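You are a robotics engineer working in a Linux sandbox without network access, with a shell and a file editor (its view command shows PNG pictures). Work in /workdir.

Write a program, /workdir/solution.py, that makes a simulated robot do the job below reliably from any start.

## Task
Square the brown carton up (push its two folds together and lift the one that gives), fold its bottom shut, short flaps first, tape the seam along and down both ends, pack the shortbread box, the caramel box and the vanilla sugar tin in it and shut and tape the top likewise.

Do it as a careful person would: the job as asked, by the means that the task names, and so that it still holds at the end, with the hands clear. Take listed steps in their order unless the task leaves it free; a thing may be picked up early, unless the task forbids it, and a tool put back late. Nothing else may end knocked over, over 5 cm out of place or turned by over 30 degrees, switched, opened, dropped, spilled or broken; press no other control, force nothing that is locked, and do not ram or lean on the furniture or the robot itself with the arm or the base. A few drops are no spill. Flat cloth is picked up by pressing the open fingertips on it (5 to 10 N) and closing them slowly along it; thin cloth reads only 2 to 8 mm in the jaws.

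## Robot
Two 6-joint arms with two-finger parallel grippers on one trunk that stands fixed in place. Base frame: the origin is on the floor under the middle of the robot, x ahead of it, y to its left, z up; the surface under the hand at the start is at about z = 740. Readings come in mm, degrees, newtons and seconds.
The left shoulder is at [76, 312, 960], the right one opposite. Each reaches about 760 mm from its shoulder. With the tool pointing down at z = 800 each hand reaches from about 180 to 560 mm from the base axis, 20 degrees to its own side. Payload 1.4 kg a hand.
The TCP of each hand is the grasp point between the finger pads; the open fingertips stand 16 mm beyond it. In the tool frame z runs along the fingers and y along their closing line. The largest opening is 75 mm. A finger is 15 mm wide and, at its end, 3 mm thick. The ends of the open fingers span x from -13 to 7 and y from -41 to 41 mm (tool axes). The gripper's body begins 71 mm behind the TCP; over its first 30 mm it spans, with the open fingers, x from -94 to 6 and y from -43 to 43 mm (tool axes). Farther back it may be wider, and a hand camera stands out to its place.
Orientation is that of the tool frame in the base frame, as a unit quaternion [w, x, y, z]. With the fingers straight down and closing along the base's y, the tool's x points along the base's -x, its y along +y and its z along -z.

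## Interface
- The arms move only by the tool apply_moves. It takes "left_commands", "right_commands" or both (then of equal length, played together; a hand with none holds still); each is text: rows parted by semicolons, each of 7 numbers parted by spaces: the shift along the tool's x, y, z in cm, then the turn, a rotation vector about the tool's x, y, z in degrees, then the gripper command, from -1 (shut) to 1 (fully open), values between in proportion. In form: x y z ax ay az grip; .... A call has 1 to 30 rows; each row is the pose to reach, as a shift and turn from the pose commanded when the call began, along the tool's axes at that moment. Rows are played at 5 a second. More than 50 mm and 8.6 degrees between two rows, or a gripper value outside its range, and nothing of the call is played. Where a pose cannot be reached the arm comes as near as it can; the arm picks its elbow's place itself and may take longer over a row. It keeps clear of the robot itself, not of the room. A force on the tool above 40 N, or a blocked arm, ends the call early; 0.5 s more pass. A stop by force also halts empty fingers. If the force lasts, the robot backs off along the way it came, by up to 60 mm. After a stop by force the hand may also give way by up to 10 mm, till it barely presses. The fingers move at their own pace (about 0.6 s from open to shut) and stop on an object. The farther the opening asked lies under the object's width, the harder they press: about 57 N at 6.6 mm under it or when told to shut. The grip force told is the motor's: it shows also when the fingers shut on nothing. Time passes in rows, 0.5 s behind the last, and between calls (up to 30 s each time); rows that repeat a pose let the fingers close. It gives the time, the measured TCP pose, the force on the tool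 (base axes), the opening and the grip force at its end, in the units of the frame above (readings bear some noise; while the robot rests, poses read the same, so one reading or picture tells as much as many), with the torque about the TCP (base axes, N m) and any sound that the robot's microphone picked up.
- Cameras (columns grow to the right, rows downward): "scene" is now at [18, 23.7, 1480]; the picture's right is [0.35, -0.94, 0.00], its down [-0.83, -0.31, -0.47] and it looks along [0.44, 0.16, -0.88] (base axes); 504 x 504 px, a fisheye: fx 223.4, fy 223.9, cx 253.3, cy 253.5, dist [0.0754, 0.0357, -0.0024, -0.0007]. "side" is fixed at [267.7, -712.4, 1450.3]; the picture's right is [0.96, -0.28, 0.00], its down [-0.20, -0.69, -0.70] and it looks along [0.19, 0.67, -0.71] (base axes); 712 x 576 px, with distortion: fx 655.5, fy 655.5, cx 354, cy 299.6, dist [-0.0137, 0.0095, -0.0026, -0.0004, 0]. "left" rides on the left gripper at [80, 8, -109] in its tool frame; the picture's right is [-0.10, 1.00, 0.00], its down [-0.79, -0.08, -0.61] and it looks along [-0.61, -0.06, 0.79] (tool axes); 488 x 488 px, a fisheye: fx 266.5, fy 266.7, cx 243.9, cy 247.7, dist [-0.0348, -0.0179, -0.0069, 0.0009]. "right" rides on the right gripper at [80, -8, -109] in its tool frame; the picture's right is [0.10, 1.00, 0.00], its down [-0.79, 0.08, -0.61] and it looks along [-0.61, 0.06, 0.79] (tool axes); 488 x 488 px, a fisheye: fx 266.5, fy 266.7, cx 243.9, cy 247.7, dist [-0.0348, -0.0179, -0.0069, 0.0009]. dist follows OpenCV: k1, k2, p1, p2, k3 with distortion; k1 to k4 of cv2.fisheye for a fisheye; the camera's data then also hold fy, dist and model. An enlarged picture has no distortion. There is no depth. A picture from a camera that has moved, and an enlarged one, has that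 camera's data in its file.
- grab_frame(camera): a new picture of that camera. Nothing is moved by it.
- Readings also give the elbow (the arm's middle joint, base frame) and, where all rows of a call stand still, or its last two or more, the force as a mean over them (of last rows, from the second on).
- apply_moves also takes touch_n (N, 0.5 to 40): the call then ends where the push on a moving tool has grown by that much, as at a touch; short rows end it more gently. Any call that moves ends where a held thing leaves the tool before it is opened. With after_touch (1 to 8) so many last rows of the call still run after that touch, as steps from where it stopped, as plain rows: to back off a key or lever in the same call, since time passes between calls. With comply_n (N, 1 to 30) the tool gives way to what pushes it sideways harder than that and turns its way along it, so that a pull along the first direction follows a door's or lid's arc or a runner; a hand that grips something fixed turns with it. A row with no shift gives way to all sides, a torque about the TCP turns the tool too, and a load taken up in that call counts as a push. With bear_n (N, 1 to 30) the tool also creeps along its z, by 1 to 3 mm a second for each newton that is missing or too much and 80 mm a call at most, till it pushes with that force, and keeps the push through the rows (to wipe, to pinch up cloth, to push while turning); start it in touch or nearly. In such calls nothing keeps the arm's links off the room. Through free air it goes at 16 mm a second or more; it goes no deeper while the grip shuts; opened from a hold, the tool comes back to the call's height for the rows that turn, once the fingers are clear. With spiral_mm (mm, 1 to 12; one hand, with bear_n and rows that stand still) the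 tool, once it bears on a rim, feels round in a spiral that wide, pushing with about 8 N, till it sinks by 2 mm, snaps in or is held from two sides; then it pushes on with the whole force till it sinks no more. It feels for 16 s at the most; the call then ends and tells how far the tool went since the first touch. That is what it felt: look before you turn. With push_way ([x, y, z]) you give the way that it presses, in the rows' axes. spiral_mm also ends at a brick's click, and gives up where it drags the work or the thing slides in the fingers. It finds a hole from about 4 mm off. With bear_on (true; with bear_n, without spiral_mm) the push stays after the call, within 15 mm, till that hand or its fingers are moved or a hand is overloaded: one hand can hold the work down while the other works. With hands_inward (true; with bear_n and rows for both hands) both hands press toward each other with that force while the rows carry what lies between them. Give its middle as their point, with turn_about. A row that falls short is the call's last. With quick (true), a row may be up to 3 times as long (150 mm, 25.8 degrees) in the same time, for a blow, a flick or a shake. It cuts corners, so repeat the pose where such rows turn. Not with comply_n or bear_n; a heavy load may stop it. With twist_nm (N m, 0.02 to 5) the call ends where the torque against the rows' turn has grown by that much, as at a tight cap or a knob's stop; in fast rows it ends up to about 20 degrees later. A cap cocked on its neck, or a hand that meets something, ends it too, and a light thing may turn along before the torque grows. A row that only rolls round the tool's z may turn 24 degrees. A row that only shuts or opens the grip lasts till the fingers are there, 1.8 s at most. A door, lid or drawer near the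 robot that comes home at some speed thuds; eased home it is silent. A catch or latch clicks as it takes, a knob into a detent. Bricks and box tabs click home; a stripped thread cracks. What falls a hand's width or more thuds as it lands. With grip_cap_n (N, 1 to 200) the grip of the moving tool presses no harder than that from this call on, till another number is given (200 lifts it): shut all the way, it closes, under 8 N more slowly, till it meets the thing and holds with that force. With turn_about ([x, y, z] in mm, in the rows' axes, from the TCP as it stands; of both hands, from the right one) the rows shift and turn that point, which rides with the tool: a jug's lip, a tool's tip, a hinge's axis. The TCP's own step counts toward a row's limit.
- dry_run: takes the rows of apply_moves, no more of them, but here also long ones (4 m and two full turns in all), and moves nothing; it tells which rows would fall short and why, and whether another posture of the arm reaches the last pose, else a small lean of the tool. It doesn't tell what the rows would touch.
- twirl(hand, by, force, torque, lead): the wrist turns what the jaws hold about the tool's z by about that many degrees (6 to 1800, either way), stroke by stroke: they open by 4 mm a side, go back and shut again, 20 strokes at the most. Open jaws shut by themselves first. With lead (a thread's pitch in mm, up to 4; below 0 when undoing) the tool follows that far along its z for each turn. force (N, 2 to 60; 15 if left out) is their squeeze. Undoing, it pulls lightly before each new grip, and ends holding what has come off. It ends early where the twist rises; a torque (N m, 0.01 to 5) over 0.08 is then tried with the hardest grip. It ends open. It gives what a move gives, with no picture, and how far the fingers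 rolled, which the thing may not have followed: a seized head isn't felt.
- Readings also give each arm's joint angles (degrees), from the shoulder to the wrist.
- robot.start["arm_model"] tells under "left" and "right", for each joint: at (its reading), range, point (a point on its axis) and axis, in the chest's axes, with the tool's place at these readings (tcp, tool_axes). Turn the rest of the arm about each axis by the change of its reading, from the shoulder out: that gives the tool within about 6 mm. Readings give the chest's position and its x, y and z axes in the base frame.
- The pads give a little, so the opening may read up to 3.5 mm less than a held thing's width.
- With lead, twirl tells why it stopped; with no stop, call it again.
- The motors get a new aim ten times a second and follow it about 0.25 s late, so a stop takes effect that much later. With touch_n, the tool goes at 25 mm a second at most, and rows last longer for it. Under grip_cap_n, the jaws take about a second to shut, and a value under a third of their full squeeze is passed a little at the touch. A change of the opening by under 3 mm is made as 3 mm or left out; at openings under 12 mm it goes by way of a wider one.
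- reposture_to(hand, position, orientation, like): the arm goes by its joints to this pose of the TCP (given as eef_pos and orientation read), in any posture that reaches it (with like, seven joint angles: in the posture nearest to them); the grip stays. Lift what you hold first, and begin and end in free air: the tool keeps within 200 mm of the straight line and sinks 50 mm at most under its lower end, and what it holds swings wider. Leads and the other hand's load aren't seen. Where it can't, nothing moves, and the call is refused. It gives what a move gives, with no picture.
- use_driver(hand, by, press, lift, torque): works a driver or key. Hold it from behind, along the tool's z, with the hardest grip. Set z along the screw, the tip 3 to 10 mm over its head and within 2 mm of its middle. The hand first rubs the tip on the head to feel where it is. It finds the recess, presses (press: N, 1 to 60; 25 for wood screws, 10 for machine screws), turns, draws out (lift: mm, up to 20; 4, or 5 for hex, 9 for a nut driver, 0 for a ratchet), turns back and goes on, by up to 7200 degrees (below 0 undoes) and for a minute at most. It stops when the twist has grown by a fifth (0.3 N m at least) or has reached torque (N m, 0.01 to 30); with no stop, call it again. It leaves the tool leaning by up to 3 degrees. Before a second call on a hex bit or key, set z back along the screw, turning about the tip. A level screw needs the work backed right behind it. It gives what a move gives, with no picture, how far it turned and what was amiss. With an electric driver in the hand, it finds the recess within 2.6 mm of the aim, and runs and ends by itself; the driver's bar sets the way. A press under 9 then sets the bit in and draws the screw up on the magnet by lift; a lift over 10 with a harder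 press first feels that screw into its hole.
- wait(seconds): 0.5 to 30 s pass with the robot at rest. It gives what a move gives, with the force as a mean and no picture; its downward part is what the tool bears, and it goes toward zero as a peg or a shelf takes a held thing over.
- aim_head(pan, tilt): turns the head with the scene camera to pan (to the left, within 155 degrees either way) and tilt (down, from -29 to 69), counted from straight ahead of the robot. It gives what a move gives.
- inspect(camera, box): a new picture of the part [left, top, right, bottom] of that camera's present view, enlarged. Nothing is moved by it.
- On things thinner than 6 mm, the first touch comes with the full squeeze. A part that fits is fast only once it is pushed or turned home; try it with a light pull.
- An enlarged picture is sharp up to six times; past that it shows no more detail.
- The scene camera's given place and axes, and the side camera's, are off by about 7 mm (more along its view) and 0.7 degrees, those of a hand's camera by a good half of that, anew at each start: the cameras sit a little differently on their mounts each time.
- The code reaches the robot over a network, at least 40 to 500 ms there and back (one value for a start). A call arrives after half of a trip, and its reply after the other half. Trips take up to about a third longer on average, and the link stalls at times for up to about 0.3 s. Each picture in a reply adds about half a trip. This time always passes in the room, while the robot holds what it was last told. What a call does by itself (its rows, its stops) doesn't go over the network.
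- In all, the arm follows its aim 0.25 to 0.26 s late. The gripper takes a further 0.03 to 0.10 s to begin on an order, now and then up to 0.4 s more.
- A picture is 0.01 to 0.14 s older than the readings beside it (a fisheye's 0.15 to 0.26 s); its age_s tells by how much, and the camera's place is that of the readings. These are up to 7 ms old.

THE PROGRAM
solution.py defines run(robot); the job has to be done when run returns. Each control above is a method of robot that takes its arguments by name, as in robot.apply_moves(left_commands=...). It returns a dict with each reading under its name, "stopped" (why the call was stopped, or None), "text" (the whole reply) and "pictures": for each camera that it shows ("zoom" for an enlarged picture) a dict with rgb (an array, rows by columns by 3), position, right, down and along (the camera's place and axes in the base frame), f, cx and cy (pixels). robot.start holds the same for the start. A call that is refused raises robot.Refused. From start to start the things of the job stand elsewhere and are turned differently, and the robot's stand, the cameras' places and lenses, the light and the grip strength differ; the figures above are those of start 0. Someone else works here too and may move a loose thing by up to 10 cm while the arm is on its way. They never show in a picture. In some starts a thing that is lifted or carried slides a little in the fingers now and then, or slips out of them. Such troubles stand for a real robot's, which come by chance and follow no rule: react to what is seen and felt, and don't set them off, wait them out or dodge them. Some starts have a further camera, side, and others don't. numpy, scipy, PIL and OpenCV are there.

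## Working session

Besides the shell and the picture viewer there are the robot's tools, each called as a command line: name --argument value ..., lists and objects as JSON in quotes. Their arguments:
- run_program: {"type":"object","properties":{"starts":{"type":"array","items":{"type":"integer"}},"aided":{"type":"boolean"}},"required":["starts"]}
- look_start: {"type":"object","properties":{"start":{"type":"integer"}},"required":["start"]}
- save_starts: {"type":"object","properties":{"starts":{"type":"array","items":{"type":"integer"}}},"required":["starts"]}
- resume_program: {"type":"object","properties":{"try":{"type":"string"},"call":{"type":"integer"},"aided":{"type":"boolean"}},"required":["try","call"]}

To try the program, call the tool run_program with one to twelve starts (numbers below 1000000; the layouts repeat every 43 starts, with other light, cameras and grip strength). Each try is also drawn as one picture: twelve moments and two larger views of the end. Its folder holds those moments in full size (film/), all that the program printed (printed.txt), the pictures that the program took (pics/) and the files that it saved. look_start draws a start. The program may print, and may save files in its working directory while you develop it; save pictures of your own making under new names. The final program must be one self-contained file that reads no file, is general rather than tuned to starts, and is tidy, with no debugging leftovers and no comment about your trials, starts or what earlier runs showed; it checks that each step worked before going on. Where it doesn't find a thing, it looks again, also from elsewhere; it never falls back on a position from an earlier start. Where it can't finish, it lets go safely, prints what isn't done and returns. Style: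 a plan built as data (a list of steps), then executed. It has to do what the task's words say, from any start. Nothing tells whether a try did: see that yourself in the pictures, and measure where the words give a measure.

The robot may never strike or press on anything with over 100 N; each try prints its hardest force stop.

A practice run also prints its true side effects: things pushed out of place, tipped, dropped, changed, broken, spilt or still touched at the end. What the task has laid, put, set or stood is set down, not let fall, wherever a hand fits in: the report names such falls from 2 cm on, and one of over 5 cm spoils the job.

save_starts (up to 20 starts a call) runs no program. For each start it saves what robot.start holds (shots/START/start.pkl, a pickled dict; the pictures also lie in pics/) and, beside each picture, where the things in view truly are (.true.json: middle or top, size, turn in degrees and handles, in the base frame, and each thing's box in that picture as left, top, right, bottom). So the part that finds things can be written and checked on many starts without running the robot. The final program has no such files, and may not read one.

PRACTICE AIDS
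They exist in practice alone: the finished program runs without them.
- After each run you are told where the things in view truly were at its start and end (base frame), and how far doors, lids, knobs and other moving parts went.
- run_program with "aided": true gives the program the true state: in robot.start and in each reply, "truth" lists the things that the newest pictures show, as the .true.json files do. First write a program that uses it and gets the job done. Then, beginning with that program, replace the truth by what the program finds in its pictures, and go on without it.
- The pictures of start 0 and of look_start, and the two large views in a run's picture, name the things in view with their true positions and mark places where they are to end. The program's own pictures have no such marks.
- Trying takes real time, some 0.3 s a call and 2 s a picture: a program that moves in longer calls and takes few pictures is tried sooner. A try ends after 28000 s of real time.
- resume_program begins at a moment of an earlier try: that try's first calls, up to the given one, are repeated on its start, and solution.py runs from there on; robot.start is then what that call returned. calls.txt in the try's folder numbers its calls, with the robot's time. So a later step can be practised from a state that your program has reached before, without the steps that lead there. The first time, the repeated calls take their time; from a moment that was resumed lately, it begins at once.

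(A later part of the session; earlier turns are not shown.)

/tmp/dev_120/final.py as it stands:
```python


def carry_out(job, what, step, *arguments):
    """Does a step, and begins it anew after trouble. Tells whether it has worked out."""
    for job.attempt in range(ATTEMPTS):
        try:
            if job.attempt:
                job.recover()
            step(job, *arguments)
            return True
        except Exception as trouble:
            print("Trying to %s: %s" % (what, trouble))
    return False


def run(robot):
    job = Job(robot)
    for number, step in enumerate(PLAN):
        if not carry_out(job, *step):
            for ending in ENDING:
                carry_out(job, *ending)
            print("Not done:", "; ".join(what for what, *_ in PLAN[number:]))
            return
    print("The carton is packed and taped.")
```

```bash
cd /workdir/dev; wc -l base.py rig.py calib.py see.py things.py strokes.py bench.py plan.py job.py final.py; cat strokes.py
```

```text
   317 base.py
   234 rig.py
   179 calib.py
   144 see.py
    78 things.py
   362 strokes.py
   265 bench.py
   373 plan.py
   688 job.py
    24 final.py
  2664 total


# ---------------------------------------------------------------- the carton
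#
# A standing carton's frame lies in the middle of its walls' upper rim, with x along the seam to the
# robot's left. Its sides count from there: 0 left end, 1 near side, 2 right end, 3 far side.
# A lying carton's frame lies on the table under its middle, with x from its open end away.

HALF = (112.0, 76.5)
WALL, FLAP, CARD = 101.0, 75.0, 3.0
TALL, SHORT = WALL + FLAP + 0.5, WALL + CARD
PINCH_OPENING, PINCH_RADIUS = 64.0, 52.0
CLAMP_SPOT = vec(-28, 0, 28)
SLIDE_LAG, LEANING = 6.0, 5
FINGERS = np.array([(x, side * y, z) for x, y, z in ((-4, 3, TIP), (7, 3, TIP), (-50, 15, -34), (7, 15, -34))
                    for side in (1, -1)])


def hinge(carton, side):
    """A frame on the middle of a flap's crease: x outward, y along the crease."""
    return (carton * Pose(R=turn(Z, 90 * side))).along(HALF[side % 2], 0, 0)


def on_flap(crease, angle, radius, along=0.0):
    return crease.at(-radius * sin(angle), along, radius * cos(angle))


def flap_panel(side, angle):
    crease, half = hinge(Pose(), side).along(0.5, 0, 1.5 * (side % 2)), HALF[1 - side % 2] - 1.5
    return crease.at(0, -half, 0), 2 * half * crease.R[:, 1], on_flap(crease, angle, FLAP) - crease.p


def carton_panels(flaps, height, skew=90):
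    walls = [(crease.at(1.5, -half, 0), 2 * half * crease.R[:, 1], -height * Z)
             for side in range(4) for crease, half in [(hinge(Pose(), side), HALF[1 - side % 2] + 1.5)]]
    shear = np.array([X, (cos(skew), sin(skew), 0), Z])
    return [np.array(panel) @ shear for panel in walls + [flap_panel(side, angle) for side, angle in enumerate(flaps)]]


def tube_panels(skew, length=TALL + FLAP):
    """The lying, open carton, with its ends' walls raised to an angle."""
    rise = 2 * HALF[1] * vec(0, -cos(skew), sin(skew))
    corners = [vec(-length / 2, y, 3) for y in (HALF[0], -HALF[0])]
    corners += [corners[1] + rise, corners[0] + rise]
    return [(a, b - a, length * X) for a, b in zip(corners, corners[1:] + corners[:1])]


def ground(carton):
    """The frame on the table under a standing carton, with x away from the robot."""
    return flat_pose(*carton.p[:2], TABLE, carton.yaw - 90)


def finger(flat, along, y, z, lean, tilt):
    """Shut fingers beside a lying carton, leaning their tips to its left and forward."""
    return tip_at(flat.at(along, y, z), flat.R @ turn(Y, -tilt) @ turn(X, lean) @ DOWN)


def drag_strokes(flat, goal, along, tilt):
    """Slides the flat carton under a fingertip of each hand."""
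    way = unit(goal.p - flat.p)
    return {hand: [Key(finger(frame, along, 110 * s - 75, z, -20 * s, tilt), push * (0.7 * pull * way - Z))
                   for frame, z, push, pull in ((flat, 60, 0, 0), (flat, 15, 0, 0), (flat, 3, 4, 0), (goal, 3, 4, 1),
                                                (goal, 3, 2, 0), (goal, 60, 0, 0))] for hand, s in SIGN.items()}


def beside_fold(flat, hand, gap, z, along, tilt):
    return finger(flat, along, *((HALF[0] + gap, z, -22) if hand == "left" else (-265 - gap, z, 0)), tilt)


def squeeze_keys(flat, along, tilt, push, angle, lean=0):
    """A fingertip against each fold of the carton, when its right wall has risen to an angle."""
    y, z = -112 - 152 * cos(angle), (152 - angle / 4) * sin(angle)
    return {"left": Key(finger(flat, along, 111 + angle / 20, 0, -22 - angle / 12, tilt),
                        -push * flat.R[:, 1] - (3 + push / 6) * Z),
            "right": Key(finger(flat, along, y, z, lean, tilt), push * flat.R[:, 1] - max(0, 2 - angle) * Z)}


def squeeze_strokes(flat, along, tilt):
    """Pushes the flat carton's folds together and follows the right one up."""
    rows = [squeeze_keys(flat, along, tilt, *row) for row in (
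        (3, 0), (9, 1), (16, 4), (4, 45), (3, 60, -3), (3, 75, -6), (2, 85, -9), (2, 95, -10))]
    rows += [{"left": finger(flat, along, 118, 4, -30, tilt), "right": finger(flat, along, y, z, 0, tilt)}
             for y, z in ((-170, 135), (-205, 132), (-250, 150))]
    return {hand: [beside_fold(flat, hand, -25, 60, along, tilt)] + [row[hand] for row in rows] for hand in HANDS}


def overturn_strokes(tube, skew, shift, along, tilt):
    """Raises the leaning walls by their crest and tips them over so far that they spring back to square.

    The left hand keeps the carton from sliding until the crest can be pressed down.
    """
    def crest(angle, slid, out=0.0, push=0.0, pin=0.0):
        point = tube.at(along, -112 - slid - 150 * cos(angle), 4 + 150 * sin(angle))
        R = tube.R @ turn(Y, -tilt) @ turn(X, np.interp(angle, (50, 95), (0, -42))) @ DOWN
        force = tube.R @ (push * vec(0, sin(angle), cos(angle)) + pin * vec(0, cos(angle), -sin(angle)))
        return Key(Pose(point - R @ vec(0, 7 + out, -14), R), force, point)

    def foot(y, z, lean=-30, push=0.0):
        return Key(finger(tube, along, y, z, lean, tilt), -push * tube.R[:, 1])

    left = [foot(135, 50), foot(124, 10), foot(117, 6)]
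    right = [Key(crest(skew, 0, 25).pose.moved(50 * Z)), crest(skew, 0, 25), crest(skew, 0, 5)]
    for angle, share, push, pin in ((50, 0.1, 1.5, 0), (70, 0.5, 2.5, 0), (88, 1, 3, 1), (100, 1, 3, 7)):
        if angle > skew + 5 or pin > 1:
            left.append(foot(111 - share * shift, 7, min(-30, -0.45 * angle), push / sin(angle) + 0.5))
            right.append(crest(angle, share * shift, 0, push, pin))
    over = [crest(angle, shift, out, push, pin) for angle, out, push, pin in (
        (112, 0, 2.5, 6), (128, 0, 3, 4), (115, 0, 1, 0), (100, 0, 0, 0), (88, 0, 0, 0), (85, 40, 0, 0))]
    return {"left": left, "right": right}, foot(135 - shift, 90, -45), over


def laid(height):
    """A standing carton's frame in that of the same carton lying on its near side."""
    return Pose(((FLAP - height) / 2, 0, HALF[1] + 1.5), aim(-X, Y))


def tipped(carton, height, angle):
    """A standing carton tipped about the lower edge of its near side."""
    return carton.turned(carton.R[:, 0], -angle, carton.at(0, HALF[1] + 1.5, -height))


def raising(lying, goal, height, bend, sag):
    """From lying to standing at a goal: rows of the carton's pose, the pinched flap's outward bend and the push down on it.

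    The carton hangs with its foot nearly under the fingers; it is carried so, set down and then turned about its foot.
    To spare the wrist, the flap is bent outward at the start and may sag inward at the end.
    """
    risen, top = tipped(lying * laid(height), height, -90), math.degrees(math.atan2(height + PINCH_RADIUS, 2 * HALF[1]))
    return [(tipped(risen.blend(goal, share), height, 90 - angle).moved(lift * Z), flap, push)
            for angle, share, lift, flap, push in (
                (0, 0, 0, bend, 0), (top / 2, 0, 2, max(12, bend - 24), 0), (top - 11, 1, 18, 24, 0), (top - 10, 1, 5, 24, 1),
                (top + 6, 1, 7, 14, 2.5), (top / 2 + 47, 1, 6, 6 - sag / 2, 2), (90, 1, 1, -sag, 2))]


def flap_grip(carton, side, facing, roll, along, bend=0.0, flap=None):
    """The tool pinching a flap: facing one way along the crease, leaning along it by roll, and bent outward.

    The flap is bent as far as the tool, unless an angle is given for it.
    """
    point = on_flap(hinge(carton, side), -(bend if flap is None else flap), PINCH_RADIUS, along)
    return Pose(point, hinge(carton, side).R @ turn(Y, bend) @ turn(X, roll) @ aim(-Z, facing * Y))


def pinch_stroke(path, side, grip):
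    """Comes on to a flap, pinches it and carries the carton along a path."""
    (start, bend, _), balls = path[0], hand_balls(PINCH_OPENING)[:14]
    reaching = flap_grip(start, side, *grip, bend, 0)
    centres = hinge(start, side).local(reaching.at(balls[:, :3]))
    depth = FLAP - np.min((centres[:, 2] - balls[:, 3])[(centres[:, 0] < 0) & (np.abs(centres[:, 1]) < HALF[0] + 10)])
    outside = reaching.moved((depth + 16) * start.R[:, 2])
    keys = [Key(flap_grip(pose, side, *grip, flap), -push * Z) for pose, flap, push in path]
    return [outside.moved(60 * (1 - start.R[2, 2]) * Z), outside, reaching, *keys,
            keys[-1].pose.moved(50 * Z - 22 * keys[-1].pose.R[:, 2])]


def sliding(carton, goal):
    """The path along which an upright flap takes the standing carton to a goal."""
    return [(carton, 0, 0), (goal, 0, 0), (goal, 0, 2)]


def spreading(carton, bend):
    """The path along which an upright flap is bent outward and let back."""
    return [(carton, 0, 0), (carton, 3, 4), (carton, bend / 2, 4), (carton, bend, 4), (carton, bend / 2, 1), (carton, 6, 0)]


def tow_stroke(top, goal, spot, push, heading, tilt):
    """Presses on a spot of a thing's top and takes it along to a goal."""
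    way = unit(goal.at(*spot, 0) - top.at(*spot, 0))
    return [Key(finger(pose.along(*spot, 0).turned(Z, heading - 90), 0, 0, z, 0, tilt), share * push * (0.25 * pull * way - Z))
            for pose, z, share, pull in ((top, 80, 0, 0), (top, 35, 0, 0), (top, 5, 1, 0), (goal, 5, 1, 1))]


def rolling(start, goal, follow):
    """The tall carton rolled away from the robot on to its far side: rows of its middle and of how far the hands have turned.

    Start and goal lie on the table under its middle, with x forward.
    The hands follow it up to an angle; then its edge is set down and the table turns it the rest of the way.
    """
    def posed(angle, share, lift):
        forward = up * (sin(angle) - 1) - ahead * cos(angle)
        middle = share * forward * X + (ahead * sin(angle) + up * cos(angle) + lift) * Z
        return start.blend(goal, share) * Pose(middle, turn(Y, angle)), min(angle, follow)

    ahead, up, last = HALF[1] + 1.5, TALL / 2, min(follow, 80)
    return [posed(*row) for row in ((0, 0, 0), (8, 0, 10), (last / 2, 0.45, 14), (last, 1, 12), (last, 1, 0),
                                    (45 + last / 2, 1, -2), (90, 1, -4))]


def clamp_stroke(hand, path, roll, lean, tilt):
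    """One hand's part in clamping the carton's ends between the fingertips and taking it along a path.

    The fingertips lie behind its centre of mass, so that its weight turns it the same way.
    """
    s = SIGN[hand]

    def key(row, gap, push, lift=0.0):
        pose, turned = row
        seam = pose.R[:, 1]
        R = np.column_stack([cross(seam, Z), seam, Z]) @ turn(Y, turned - tilt) @ turn(X, -s * lean) @ turn(Z, s * roll)
        return Key(tip_at(pose.at(CLAMP_SPOT + s * (HALF[0] + 4 + gap) * Y) + lift * Z, R @ DOWN), -s * push * seam)

    return [key(path[0], 40, 0, 40), key(path[0], 14, 0), key(path[0], 0, 2), *(key(row, 0, 7) for row in path),
            key(path[-1], 3, 0, 4), key(path[-1], 35, 0, 25)]


def fold_stroke(carton, side, first, roll, tilt, slope):
    """Folds a flap from an angle by pressing down, first on its rim with a slope of the shut fingers, then with their tips.

    The hand is rolled about itself and tilted along the crease; it leans inward as far as the slope asks.
    A short flap is bent past level; over a long one the hand rises to clear the other.
    """
    crease, long = hinge(carton, side), side % 2
    R = turn(X, tilt) @ turn(Z, roll) @ aim(-Z, X)
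    slopes = np.radians(np.arange(120))
    reach = -FINGERS @ R.T @ np.array([np.sin(slopes), 0 * slopes, np.cos(slopes)])
    own = np.argmax(reach[4:].max(0) >= reach[:4].max(0))
    end, root = FINGERS[reach[:4, own].argmax()], FINGERS[4 + reach[4:, own].argmax()]
    R = turn(Y, slope - own) @ R
    flank = end + 22 * (root - end) / np.linalg.norm((R @ (root - end))[::2])
    along = np.clip(R[1] @ (end - vec(-25, 0, -60)), -45, 45)
    angles = [first - 5, first - 5, first, max(first + 5, 14), max(first + 8, 38), 90 - slope]
    if long:
        rows = zip(angles + [76, 84, 90, 93], (0, 0, 16, 16, 14, 12, 12, 13, 13, 15), [25, -2] + [0] * 8, [0] * 6 + [10, 20, 24, 24])
    else:
        rows = zip(angles + [82, 92, 108, 124], (0, 0, 12, 12, 7, 6, 6, 6, 7, 7), [25, -2] + [0] * 8, [0] * 10)
    keys = []
    for angle, push, lift, rise in rows:
        axes = turn(Y, rise) @ R
        if angle <= 90 - slope:
            touching, radius = flank, FLAP
        else:
            touching, radius = min(FINGERS[:4], key=lambda corner: axes @ corner @ vec(cos(angle), 0, sin(angle))), 53
        point = on_flap(crease, angle, radius, along + R[1] @ (touching - end)) + (lift + CARD * long) * Z
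        keys.append(Key(Pose(point - crease.R @ axes @ touching, crease.R @ axes), -push * Z, point))
    return keys


def crimp_stroke(carton, side, facing, tilt, along):
    """Presses a half-folded short flap into the carton with one fingertip, while the other comes down outside the wall."""
    crease = hinge(carton, side)
    R = crease.R @ turn(X, -facing * tilt) @ aim(-Z, facing * Y)
    return [Key(tip_at(crease.at(-inset, facing * along, up), R), -push * Z)
            for inset, up, push in ((5, 85, 0), (5, 35, 0), (5, 0, 4), (9, -30, 6))]


# ---------------------------------------------------------------- the tape gun
#
# Its frame has x from the handle to the roller and z up as it lies on its side.

GUN_WEIGHT, GUN_CENTRE = 4.3, vec(35, 0, 0)
GUN_BALLS = np.array([(a, -20, 0, 17) for a in range(-140, -10, 25)]
                     + [(39 + 32 * cos(t), 6 + 32 * sin(t), c, 24) for t in range(0, 360, 45) for c in (-8, 8)]
                     + [(a, b, c, 14) for a, b in ((100, -35), (125, -35), (140, -49)) for c in (-16, 16)], float)


def gun_grip(lean, working=True):
    """The tool on the handle, in the gun's frame; for work its camera looks toward the roll."""
    return Pose((-48 if working else -55, -20, 0), turn(Y, -lean) @ aim(-Z, X if working else -X))


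def reaching(pose):
    return [pose.along(0, 0, -65), pose]


def lifting(pose):
    return [pose.moved(18 * Z), reaching(pose)[0]]


def gun_balls(grip):
    return [np.column_stack([grip.local(GUN_BALLS[:, :3]), GUN_BALLS[:, 3]])]


def gun_at(carton, along, up, slant):
    """The gun over the seam's line, with its roller at a place and its handle rising at a slant."""
    R = turn(Y, -slant) @ np.column_stack([-X, Z, Y])
    return carton * Pose(vec(along, 0, up) - R @ GUN_ROLLER, R)


def tape_stroke(carton, grip, places):
    """Keys from rows of the roller's place, the slant and the pushes along the seam and down."""
    return [Key(gun_at(carton, along, up, slant) * grip, carton.R @ vec(forward, 0, -down), carton.at(along, 0, up))
            for along, up, slant, forward, down in places]


def up_the_end(push):
    return (-150, -55, 110, 0, 0), (-123, -55, 110, 0, 0), (-123, -55, 110, push, 0), (-123, -5, 105, push, 0)


def round_the_edge(lift):
    return (-122, 12, 95, 2, 0), (-110, 22 + lift, 85, 0, 0), (-98, 19 + lift, 80, 0, 1)


def down_the_end(push):
    return (124, -10, 38, 0, 1), (123, -13, 38, -push / 2, 1), (123, -20, 38, -push, 1), (123, -58, 38, -push, 1)


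def cutting(slant):
    return (123, -58, 48, -6, 1), (123, -58, slant, -5, 0)


ON_TO_THE_TOP = (-92, 16, 80, 1, 5), (-55, 16, 80, 1, 7)
ALONG_THE_SEAM = (-20, 16, 65, 1, 7), (20, 16, 50, 1, 7), (60, 16, 42, 1, 7), (95, 16, 38, 1, 7)
OVER_THE_EDGE = (110, 16, 38, 1, 5), (117, 14, 38, 1, 3), (123, 6, 38, 0, 2)
OFF_THE_END = (126, -58, 55, 0, 0), (150, -50, 55, 0, 0), (160, 40, 55, 0, 0)
PIN_OPENING = 42.0
PINS = [*product([0], (60, 72), (-70, -62, -55, -78)), *product([180], (60, 72), (-55, -70))]


def hold_stroke(carton, pitch, yaw):
    """Presses both long flaps down near the left end, with a fingertip on each."""
    R = carton.R @ turn(Z, yaw) @ turn(Y, 90 - pitch) @ aim(-Z, X)
    return [Key(Pose(carton.at(75, 0, up) - R @ vec(5, 0, TIP), R), -push * Z)
            for up, push in ((75, 0), (45, 0), (25, 8), (8, 15), (4, 18))]


def pin_stroke(carton, roll, lean, heading):
    """Pins the carton to the table with both fingers, and draws it toward the roller; unrolled, they hold it best."""
    R = carton.R @ turn(Z, heading) @ turn(Y, lean) @ turn(Z, roll) @ DOWN
    return [Key(tip_at(carton.at(70 - roll / 10, -55, up), R), carton.R @ vec(pull, 0, -push))
            for up, push, pull in ((45, 0, 0), (12, 0, 0), (7, 18, 0), (7, 18, 3))]


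# ---------------------------------------------------------------- the goods
#
# Their frames lie in their middles, with x along their length.

GRIP_DEPTH = 22.0


def goods_grip(size, ahead, facing, pitch=0, tilt=0, twist=0):
    """The tool on a box's long sides, some way ahead of its middle, with the camera facing one of its ends.

    A tilt or twist across the box is gone once the fingers have shut: the box turns to lie flat between them.
    """
    return tip_at(vec(facing * ahead, 0, size[2] / 2 - GRIP_DEPTH + abs(tilt) / 7),
                  turn(Z, twist) @ turn(X, tilt) @ turn(Y, facing * pitch) @ aim(-Z, facing * X))


def goods_balls(size, grip):
    centres = np.outer(np.linspace(-1, 1, 5) * (size[0] / 2 - 18), X)
    return np.column_stack([grip.local(centres), np.full(5, math.hypot(*size[1:]) / 2 - 3)])


def lane_stroke(carton, size, lane, facing, lean):
    """Lowers a box lengthwise on to one side of the floor.

    The hand weaves, so that first its heel and then its camera pass the short flaps, and tilts away from the wall.
    """
    end, tilt = 2 * CARD + size[2] - GRIP_DEPTH + 3.5, math.copysign(8, lane)
    keys = [tip_at(carton.at(facing * ahead, share * lane, up - SHORT),
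                   carton.R @ turn(X, share * tilt - lean * (up > 150)) @ aim(-Z, facing * X))
            for ahead, share, up in ((12, 0, 202 + size[2] - GRIP_DEPTH), (12, 0, 165), (12, 0, 105), (6, 0.6, 90), (-12, 1, 78),
                                     (-12, 1, 56), (-3, 1, end + 8), (-3, 1, end))]
    return keys + [Key(keys[-1], -3 * Z)]


def top_stroke(carton, size, base, lean):
    """Lays a box crosswise on the others, out of the short flaps' way; the near flap passes between hand and camera."""
    end = 2 * CARD + base + size[2] - GRIP_DEPTH
    keys = [tip_at(carton.at(0, 24, up - SHORT), carton.R @ turn(X, -lean * (up > 150)) @ aim(-Z, Y))
            for up in (204 + size[2] - GRIP_DEPTH, 165, 125, end + 8, end)]
    return keys + [Key(keys[-1], -3 * Z)]
```

```bash
cd /workdir/dev; cat plan.py
```

```text
# ---------------------------------------------------------------- choosing how and where

AMPLE, ENOUGH, BARELY = 15.0, 3.0, -2.0
ARMS_APART = 35.0


def poses_of(keys):
    return [key if isinstance(key, Pose) else key.pose for key in keys]


def lead_for(hand, key):
    """How far the command has to lead the tool for the whole force of a key."""
    return key.pose.gap(aim_of(hand, key, 10 * LEAD))[0]


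def arm_in(hand, poses, opening, padding=0.0):
    """The balls that cover an arm in some poses, with a padding around its links."""
    balls = hand_balls(opening)
    centres, radii = arm_balls(hand, [joints_for(hand, pose) for pose in poses], balls)
    return centres, radii + padding * (np.arange(len(radii)) >= len(balls))


class Planner:
    """Picks, among the ways to do a thing, one that the arms reach with room to spare."""

    def __init__(self, bench):
        self.bench = bench

    def ease(self, hand, keys, opening=0.0, carried=(), beside=None, panels=(), ignore=("carton",)):
        """The least of the joints' margins (degrees) and of the room around the arm, weighted alike.

        The arm is to keep clear of the other hand's key beside it, and all but the fingers' ends of the panels.
        """
        least = AMPLE
        for pose in poses_of(keys):
            least = min(least, margin(hand, pose))
            if least < 0:
                return -50.0
        least = min(least, *(margin(hand, aim_of(hand, key)) + 4 for key in keys))
        postures = [joints_for(hand, pose) for pose in poses_of(keys)]
        arm = arm_balls(hand, postures, np.vstack([hand_balls(opening)[6:], *carried]))
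        boxes = [box for name, box in self.bench.boxes.items() if name not in ignore]
        room = [clearance(arm, boxes).min()]
        if beside is not None:
            aims = arm_in(hand, [aim_of(hand, key) for key in keys], opening)
            room += [clearance(arm, (), arm_in(other(hand), [beside.pose], PIN_OPENING, ARMS_APART + 10)).min(),
                     clearance(aims, (), arm_in(other(hand), [aim_of(other(hand), beside)], 25, ARMS_APART)).min()]
        room += [2 * (panel_distance(arm[0], *panel) - arm[1]).min() for panel in panels]
        return min(least, min(room) / 1.5 + 3)

    def both(self, strokes):
        return min(self.ease(hand, keys) for hand, keys in strokes.items())

    @staticmethod
    def best(options, judge, wanted=AMPLE):
        """The ease of the first option that is as easy as wanted, or else of the easiest, and that option."""
        best = -99.0, None
        for option in options:
            best = max(best, (judge(*option), option), key=lambda pair: pair[0])
            if best[0] >= wanted:
                break
        return best

    def footing(self, frame, half, ignore=("carton",), overhang=10):
        """How far a rectangle on the table stays from the table's edge and from the things on it."""
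        rim = frame.at(outline(-vec(*half, 0), 2 * half[0] * X, 2 * half[1] * Y, 15)[:, :3]) * (1, 1, 0) + (TABLE + 5) * Z
        return min(rim[:, 0].min() - self.bench.edge + overhang,
                   *(box_distance(rim, *box).min() for name, box in self.bench.boxes.items() if name not in ignore))

    def folding(self, carton, side, wanted=10):
        """The hand with which to fold a flap, and its roll, tilt and slope; a long flap takes a stiff posture."""
        def judge(hand, *how):
            keys = fold_stroke(carton, side, -3, *how)
            ease = self.ease(hand, keys[::3], panels=panels)
            if ease > 0:
                ease = min(ease, *(margin(hand, pose) + 5 for pose in poses_of(keys)))
            return min(ease, AMPLE + (0.9 * LEAD - lead_for(hand, keys[3])) / 2) if ease > 0 and side % 2 else ease

        options = product(HANDS, range(-165, 181, 15), range(-45, 46, 15), (22, 17))
        options = sorted(options, key=lambda how: abs(how[1]) / 3 + abs(how[2]) + abs(how[3] - 22))
        panels = placed([flap_panel(k, 0 if k % 2 else 85) for k in range(4) if k % 2 != side % 2], carton)
        return self.best(options, judge, wanted)

    def crimping(self, carton, side, wanted=10):
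        """The hand with which to pinch a short flap toward its wall, and which way it faces, its tilt and its place."""
        def judge(hand, *how):
            return self.ease(hand, crimp_stroke(carton, side, *how), 40, panels=panels)

        panels = placed([flap_panel(k, -3) for k in (1, 3)], carton)
        options = [(hand, facing, tilt, along) for tilt in (10, 20, 0, 30) for hand in HANDS[::-1] for facing in (1, -1)
                   for along in (15, 30, 0)]
        return self.best(options, judge, wanted)

    def taping(self, carton, wanted=AMPLE, leans=(15, 25, 5, 35)):
        """The ease of the whole run with the gun, the lean of the grip on it, and how the left hand holds and pins."""
        def running(grip, places, beside=None):
            return self.ease("right", tape_stroke(carton, grip, places), 22, gun_balls(grip), beside, ignore=both)

        def helping(grip, places, stroke, drawback=0.0):
            ease = self.ease("left", stroke[:1] + stroke[-1:], PIN_OPENING, ignore=both) - drawback
            return ease if ease < 0 else min(ease, running(grip, places, stroke[-1]))

        def judge(lean):
            grip, last = gun_grip(lean), down_the_end(7) + cutting(57)[1:]
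            first = up_the_end(5)[::2] + round_the_edge(0)[::2] + ON_TO_THE_TOP[1:]
            least = running(grip, first + ALONG_THE_SEAM + last + OFF_THE_END)
            if least < BARELY - 3:
                return least
            held, hold = self.best(product((60, 70, 50), (0, -20, 20)),
                                   lambda *how: helping(grip, first[::4], hold_stroke(carton, *how)), min(wanted, least))
            pinned, pin = self.best(PINS, lambda *how: helping(grip, last, pin_stroke(carton, *how), how[0] / 22), min(wanted, least))
            hows[lean] = lean, hold, pin
            return min(least, held, pinned)

        both, hows = ("carton", "gun"), {}
        ease, (lean,) = self.best(zip(leans), judge, wanted)
        return ease, hows.get(lean)

    def handling(self, poses, grip):
        """How easily the gun is taken by a grip and lifted, or laid down, at some poses."""
        keys = [Key(key, force, key.at(grip.local(GUN_CENTRE))) for pose in poses
                for key, force in zip([pose * grip, *lifting(pose * grip)], (None, GUN_WEIGHT * Z, GUN_WEIGHT * Z))]
        return self.ease("right", keys, 55, ignore=["gun"])

    def gun_moving(self, gun, goal):
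        """The grip by which the gun is best moved from one pose to another."""
        grips = [(gun_grip(lean, working),) for lean in (15, 0, 30, -15, 45) for working in (False, True)]
        return self.best(grips, lambda grip: self.handling((gun, goal), grip), 10)

    def parking(self, gun, grip, wanted):
        """A pose for the gun, near the one it has, in which the hand reaches a grip."""
        def judge(place):
            room = min(self.footing(place.along(x, y, 0), half, ("gun", "gun board"), 150)
                       for x, y, half in ((-70, -18, (80, 25)), (75, 0, (85, 65))))
            ease = min(self.handling([place], grip), room / 2)
            return min(ease, self.gun_moving(gun, place)[0]) if ease > 0 else ease

        board, half = self.bench.boxes["gun board"]
        places = [gun.turned(Z, yaw, gun.at(GUN_HUB)).moved(vec(x, y, 0))
                  for yaw in range(-60, 121, 10) for x in range(-150, 31, 30) for y in (0, -20, 20, 40)]
        places = [place for place in places if np.all(np.abs(board.local(place.at(GUN_CENTRE))[:2]) < half[:2] - 25)] or places
        return self.best(zip(sorted(places, key=lambda place: np.dot(gun.gap(place), (0.2, 1)))), judge, wanted)

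    def sealing(self, carton, sides=range(4), wanted=10):
        """The ease of folding some flaps and of taping, at one place."""
        least = self.taping(carton, wanted)[0]
        for side in sides:
            least = min(least, self.folding(carton, side, wanted)[0]) if least > ENOUGH else least
        return least

    def sealing_place(self, height):
        """A free place where all flaps can be folded and taped."""
        usual = flat_pose(450, -150, TABLE + height, 130)
        places = [usual.moved(vec(x, y, 0)).turned(Z, yaw) for x in range(-105, 40, 15) for y in range(-120, 41, 20)
                  for yaw in (-15, -12, -8, -4, 0, 2)]
        places = [(place, self.footing(place, vec(*HALF) + 2))
                  for place in sorted(places, key=lambda place: np.dot(usual.gap(place), (1, 3)))]
        ease, (place, _) = self.best([(place, room) for place, room in places if room > 10][:80],
                                     lambda place, room: min(self.sealing(place), room / 2), 10)
        if ease < 0:
            raise Trouble("there is no place to seal the carton at")
        return place

    def elbow_room(self, flat, along):
        """The room around the flat carton, and for a finger beside each of its folds."""
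        left, right = (self.footing(flat.along(along, y, 0), (25, 2)) for y in (112, -265))
        return min(left - 8, right - 6, self.footing(flat.along(0, -75, 0), (126, 186), overhang=35) + 3)

    def squeezing(self, flat):
        """How easily the flat carton is squeezed where it lies, and where and with what tilt the fingers do it."""
        def judge(*how):
            hardest = [arm_in(hand, [aim_of(hand, key, SIDEWAYS_LEAD)], 0) for hand, key in squeeze_keys(flat, *how, 25, 6).items()]
            room = min((box_distance(centres, *STAND) - radii).min() for centres, radii in hardest)
            return min(self.elbow_room(flat, how[0]), self.both(squeeze_strokes(flat, *how)), room / 2 + 5)

        return self.best(((along, tilt) for tilt in (8, 0, 14) for along in (0, -25, 25)), judge, 10)

    def flat_place(self, flat):
        """Where to slide the flat carton, so that it can be squeezed and later be raised by its near end."""
        def room(place):
            return min((place.at(0, -60, 0)[0] - 365) / 5, self.elbow_room(place, 0), 9)

        def judge(place):
            ease = min(room(place), self.squeezing(place)[0])
            return min(ease, self.overturning(place, 42)[0] + 4) if ease > 0 else ease

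        places = [flat.moved(vec(x, y, 0)).turned(Z, yaw, flat.at(x, y - 75, 0))
                  for x in range(-60, 101, 20) for y in range(-48, 49, 6) for yaw in (0, -8, 8)]
        places.sort(key=lambda place: np.dot(flat.gap(place), (1, 4)) - 30 * room(place))
        ease, (place,) = self.best(zip(places[:30] + places[30:300:9]), judge, room(places[0]) - 1)
        return flat if judge(flat) > min(ease - 3, ENOUGH) else place

    def overturning(self, tube, skew):
        """How far to slide the leaning carton while tipping it over, and where and with what tilt the fingers do it."""
        def judge(shift, *how):
            strokes, away, over = overturn_strokes(tube, skew, shift, *how)
            room = self.footing(tube.along(0, 22 - shift, 0), (126, HALF[0] + 22))
            return min(room + 10, self.both(strokes), self.ease("left", [away]), self.ease("right", over))

        shifts = sorted((100, 65, 35, 0), key=lambda shift: abs(tube.p[1] - shift + 160))
        return self.best(product(shifts, (0, -25, 25), (15, 25, 5, 35)), judge, 8)

    @staticmethod
    def flap_grips(side, bend):
        """The grips on a flap with which the hand stays clear of the carton, before and after it shuts."""
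        def room(grip, flap, opening):
            balls = hand_balls(opening)
            centres = flap_grip(Pose(), side, *grip, bend, flap).at(balls[:, :3])
            return min((panel_distance(centres, *panel) - balls[:, 3])[14 * (k == 4 + side and not opening):].min()
                       for k, panel in enumerate(carton_panels([-flap * (k == side) for k in range(4)], TALL)))

        grips = [(facing, roll, -share * roll) for roll in sorted(range(-70, 71, 10), key=abs)
                 for facing in (1, -1) for share in (0.4, 1.0)]
        return [grip for grip in grips if min(room(grip, 0, PINCH_OPENING), room(grip, bend, 0)) > 2]

    def raising(self, lying, height, goal):
        """The place, a goal or one near it, at which to stand the carton up, and the hand and its grip on the upper flap."""
        def keys(place, grip, bend, sag=0):
            return pinch_stroke(raising(lying, place, height, bend, sag), 3, grip)

        def room(place):
            rims = np.vstack([outline(*panel, 25) for panel in carton_panels((0,) * 4, height)])[:, :3]
            swept = np.vstack([row[0].at(rims) for row in raising(lying, place, height, 0, 0)[2:]])
            return min(box_distance(swept, *box).min() for box in (STAND, self.bench.boxes["leaflet"]))

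        def judge(place, hand, grip, bend, sag):
            return min(self.ease(hand, keys(place, grip, bend, sag)[4:], 30), starts[hand, grip, bend]) - sag / 12

        starts = {(hand, grip, bend): self.ease(hand, keys(goal, grip, bend)[:4], PINCH_OPENING) - bend / 15 - abs(grip[2]) / 40
                  for bend in (15, 28, 40, 50) for grip in self.flap_grips(3, bend) for hand in HANDS}
        hows = sorted(starts, key=starts.get, reverse=True)
        hows = hows[:max(12, sum(ease > 4 for ease in starts.values()))]
        places = [flat_pose(x, y, TABLE + height, heading) for x in range(290, 460, 25) for y in range(-280, 30, 35)
                  for heading in (80, 95, 110)]
        places = [place for place in sorted(places, key=lambda place: np.dot(goal.gap(place), (1, 2)))
                  if self.footing(place, vec(*HALF) + 2) > 14 and room(place) > 2]
        return self.best([(goal, *how, sag) for sag in (0, 12) for how in hows] * int(room(goal) > 2)
                         + [(place, *how, sag) for sag in (0, 12) for place in places[:30] for how in hows[:12]], judge, 4)

    def clamping(self, path, wanted=10):
        """The ease of clamping the carton along a path, and how each hand is turned so that the carton swings past it."""
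        def judge(hand, *how):
            keys = clamp_stroke(hand, path, *how)
            x, y, z = (path[0][0].local(keys[3].pose.at(balls[:, :3])) - CLAMP_SPOT).T
            room = np.min(np.maximum(SIGN[hand] * y - HALF[0] - 2, np.hypot(x, z) - swing) - balls[:, 3]) + 6
            return min(room, self.ease(hand, keys[-1:2:-2] + keys[:2])) if room > 0 else -50.0

        swing = math.hypot(HALF[1] - CLAMP_SPOT[0], TALL / 2 + CLAMP_SPOT[2])
        balls, turned, least, hows = hand_balls(0)[6:], path[-1][1], AMPLE, {}
        options = list(product((0, 30, 60, -30, 90, -60, 120, -90), (45, 35, 60), range(0, 106, 15)))
        options.sort(key=lambda how: abs(how[2] - turned / 2 - 20) / 2 + abs(how[0]) / 3 + abs(how[1] - 45))
        for hand in HANDS[::-1]:
            ease, hows[hand] = self.best(options, lambda *how: judge(hand, *how), wanted)
            least = min(least, ease)
            if least < 0:
                break
        return least, hows

    def pinching(self, path, sides):
        """How one of some upright flaps is best taken along a path: the ease, the hand's opening and its stroke."""
        strokes = ((hand, pinch_stroke(path, side, grip))
                   for side in sides for hand in HANDS[::-1] for grip in self.flap_grips(side, max(row[1] for row in path)))
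        ease, only = self.best(strokes, lambda hand, keys: self.ease(hand, keys, PINCH_OPENING), 7)
        return ease, PINCH_OPENING, dict([only])

    def towing(self, carton, goal, shut, stalls):
        """How the carton is best slid by its top: the ease, the hands' opening and their strokes.

        Fingertips near opposite corners also turn it; else one hand presses behind its middle, so that it does not tip.
        Each time that the carton has not followed, the other way is taken and the push is harder.
        """
        def best_stroke(hands, spot, push, headings, tilts, opening):
            strokes = ((hand, tow_stroke(carton, goal, spot, push + 1.5 * min(stalls, 4), *how))
                       for how in product(headings, tilts) for hand in hands)
            return self.best(strokes, lambda hand, keys: self.ease(hand, keys, opening), 7)

        for x, y in ((88, -40), (88, 40), (60, 45), (60, -45)) if shut and stalls % 2 == 0 else ():
            (left, one), (right, another) = (
                best_stroke([hand], (x * s, y * s), 7, (-30 - 40 * s, -30, -30 - 80 * s), (25, 10, 40, -10), 0)
                for hand, s in SIGN.items())
            if min(left, right) > ENOUGH:
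                return min(left, right), 0, dict([one, another])
        x, y, _ = unit(carton.local(goal.p))
        ease, only = best_stroke(HANDS[::-1], (-25 * x, -math.copysign(40, y)), 10, (0, -25, 25), (25, 10, 40, -10, 55), PINCH_OPENING)
        return ease, PINCH_OPENING, dict([only])

    def rolling_place(self, carton):
        """A free place near the carton, from which the hands can roll it over."""
        places = [flat_pose(x, y, carton.p[2], yaw) for x in range(360, 460, 20) for y in range(-220, -100, 20) for yaw in (112, 100)]
        places.sort(key=lambda place: np.dot(carton.gap(place), (1, 3)))
        return self.best(zip(places), lambda place: self.footing(place, vec(*HALF) + 2))[1][0]

    def rolling(self, start, goal):
        """The path along which to roll the carton over to a free place, from which it can be stood up at a goal."""
        def judge(place, follow):
            ease = self.clamping(rolling(start, place, follow), 7)[0]
            return min(ease, self.raising(place, SHORT, goal)[0] + 3) if ease > ENOUGH else ease - 20

        usual = flat_pose(420, -170, TABLE, 12)
        places = [usual.moved(vec(x, y, 0)).turned(Z, yaw) for x in range(-75, 60, 25) for y in range(-90, 150, 30)
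                  for yaw in (-24, -12, 0, 12)]
        places = [place for place in sorted(places, key=lambda place: np.dot(usual.gap(place), (1, 3)))
                  if self.footing(place, (TALL / 2, HALF[0] + 2)) > 8]
        return self.best(product(places[:25], (65, 90)), judge, 7)

    def taking(self, hand, name, place, *how):
        """How easily a hand takes one of the goods from a place, or leaves it there."""
        pose = place * goods_grip(2 * self.bench.boxes[name][1], PACKING[name][0], *how)
        return self.ease(hand, [pose, reaching(pose)[0], pose.moved(30 * Z)], 75, ignore=[name])

    def picking(self, hand, name, place, steepest=0):
        """How a hand best takes one of the goods from a place; the right one has to hold it squarely."""
        hows = [(1,), (-1,)] if hand == "right" else sorted(
            product((1, -1), range(-steepest, steepest + 1, 15), range(-21, 22, 7), (0, -10, 10, -18, 18)),
            key=lambda how: np.dot(np.abs(how[1:]), (1, 2.5, 2.5)))
        return self.best(hows, lambda *how: self.taking(hand, name, place, *how), 12)

    def free_spots(self, name):
        """Places on the bare table between the arms for one of the goods, with room for the fingers."""
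        half = self.bench.boxes[name][1]
        places = [flat_pose(x, y, TABLE + half[2], yaw) for x in range(250, 480, 15) for y in range(-120, 141, 15)
                  for yaw in range(0, 180, 20)]
        places.sort(key=lambda place: math.hypot(place.p[0] - 340, place.p[1]))
        return (place for place in places if self.footing(place, half[:2] + (0, 10), [name], 5) > 10)

    def relaying(self, name, pitch):
        """A place at which the left hand can leave one of the goods for the right one, and which way it faces there."""
        def judge(place, facing):
            ease = self.taking("left", name, place, facing, pitch)
            return min(ease, max(self.picking("right", name, place)[0], ENOUGH)) if ease > 0 else ease

        spots = self.free_spots(name)
        spots = chain(islice(spots, 100), islice(spots, 0, None, 7))
        return self.best(((place, facing) for place in spots for facing in (1, -1)), judge, 7)

    def drawing(self, name):
        """How the left hand best draws one of the goods nearer: the ease, the stroke, and where its top is and goes."""
        place, half = self.bench.boxes[name]
        out = unit((place.p - arm_base("left")) * (1, 1, 0))
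        top = Pose(place.p + (np.abs(place.R[2]) @ half - 5) * Z, aim(Z, cross(Z, out)))
        goal = top.moved(-50 * out)
        strokes = [tow_stroke(top, goal, (0, 0), 5, 0, tilt) for tilt in range(30, 85, 5)]
        ease, (stroke,) = self.best(zip(strokes), lambda keys: self.ease("left", keys, 25, ignore=[name]), 10)
        return ease, stroke, top, goal

    def packing(self, carton, name):
        """The ease of lowering one of the goods into the carton, and the stroke that does it."""
        size, lane = 2 * self.bench.boxes[name][1], PACKING[name][1]
        strokes = [lane_stroke(carton, size, lane, facing, lean) if lane else top_stroke(carton, size, 40, lean)
                   for lean in (0, 6, 12) for facing in (1, -1)]
        ease, (stroke,) = self.best(zip(strokes), lambda keys: self.ease("right", keys, size[1], ignore=("carton", name)), 7)
        return ease, stroke

    def filling(self, carton, names):
        """How easily some goods are brought into the carton, were it to stand at a place."""
        boxes, kept = self.bench.boxes, self.bench.boxes["carton"]
        boxes["carton"] = carton.along(0, 0, FLAP - TALL / 2), vec(HALF[0] + 2, HALF[1] + 6, TALL / 2)
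        least = min(self.packing(carton, name)[0] for name in names)
        if least > 0:
            least = min(least, self.relaying(names[0], 0)[0])
        boxes["carton"] = kept
        return least

    def packing_place(self, names):
        """A free place for filling the carton, as near as can be to where it will be sealed."""
        sealing = self.sealing_place(SHORT)
        places = [sealing.moved(vec(x, y, 0)).turned(Z, yaw) for x in range(-75, 30, 25) for y in range(-150, 31, 30)
                  for yaw in (0, -15, -30)]
        places = [place for place in sorted(places, key=lambda place: np.dot(sealing.gap(place), (1, 2)))
                  if self.footing(place, vec(*HALF) + 2) > 10]
        return self.best(zip(places), lambda place: self.filling(place, names), 7)[1][0]
```

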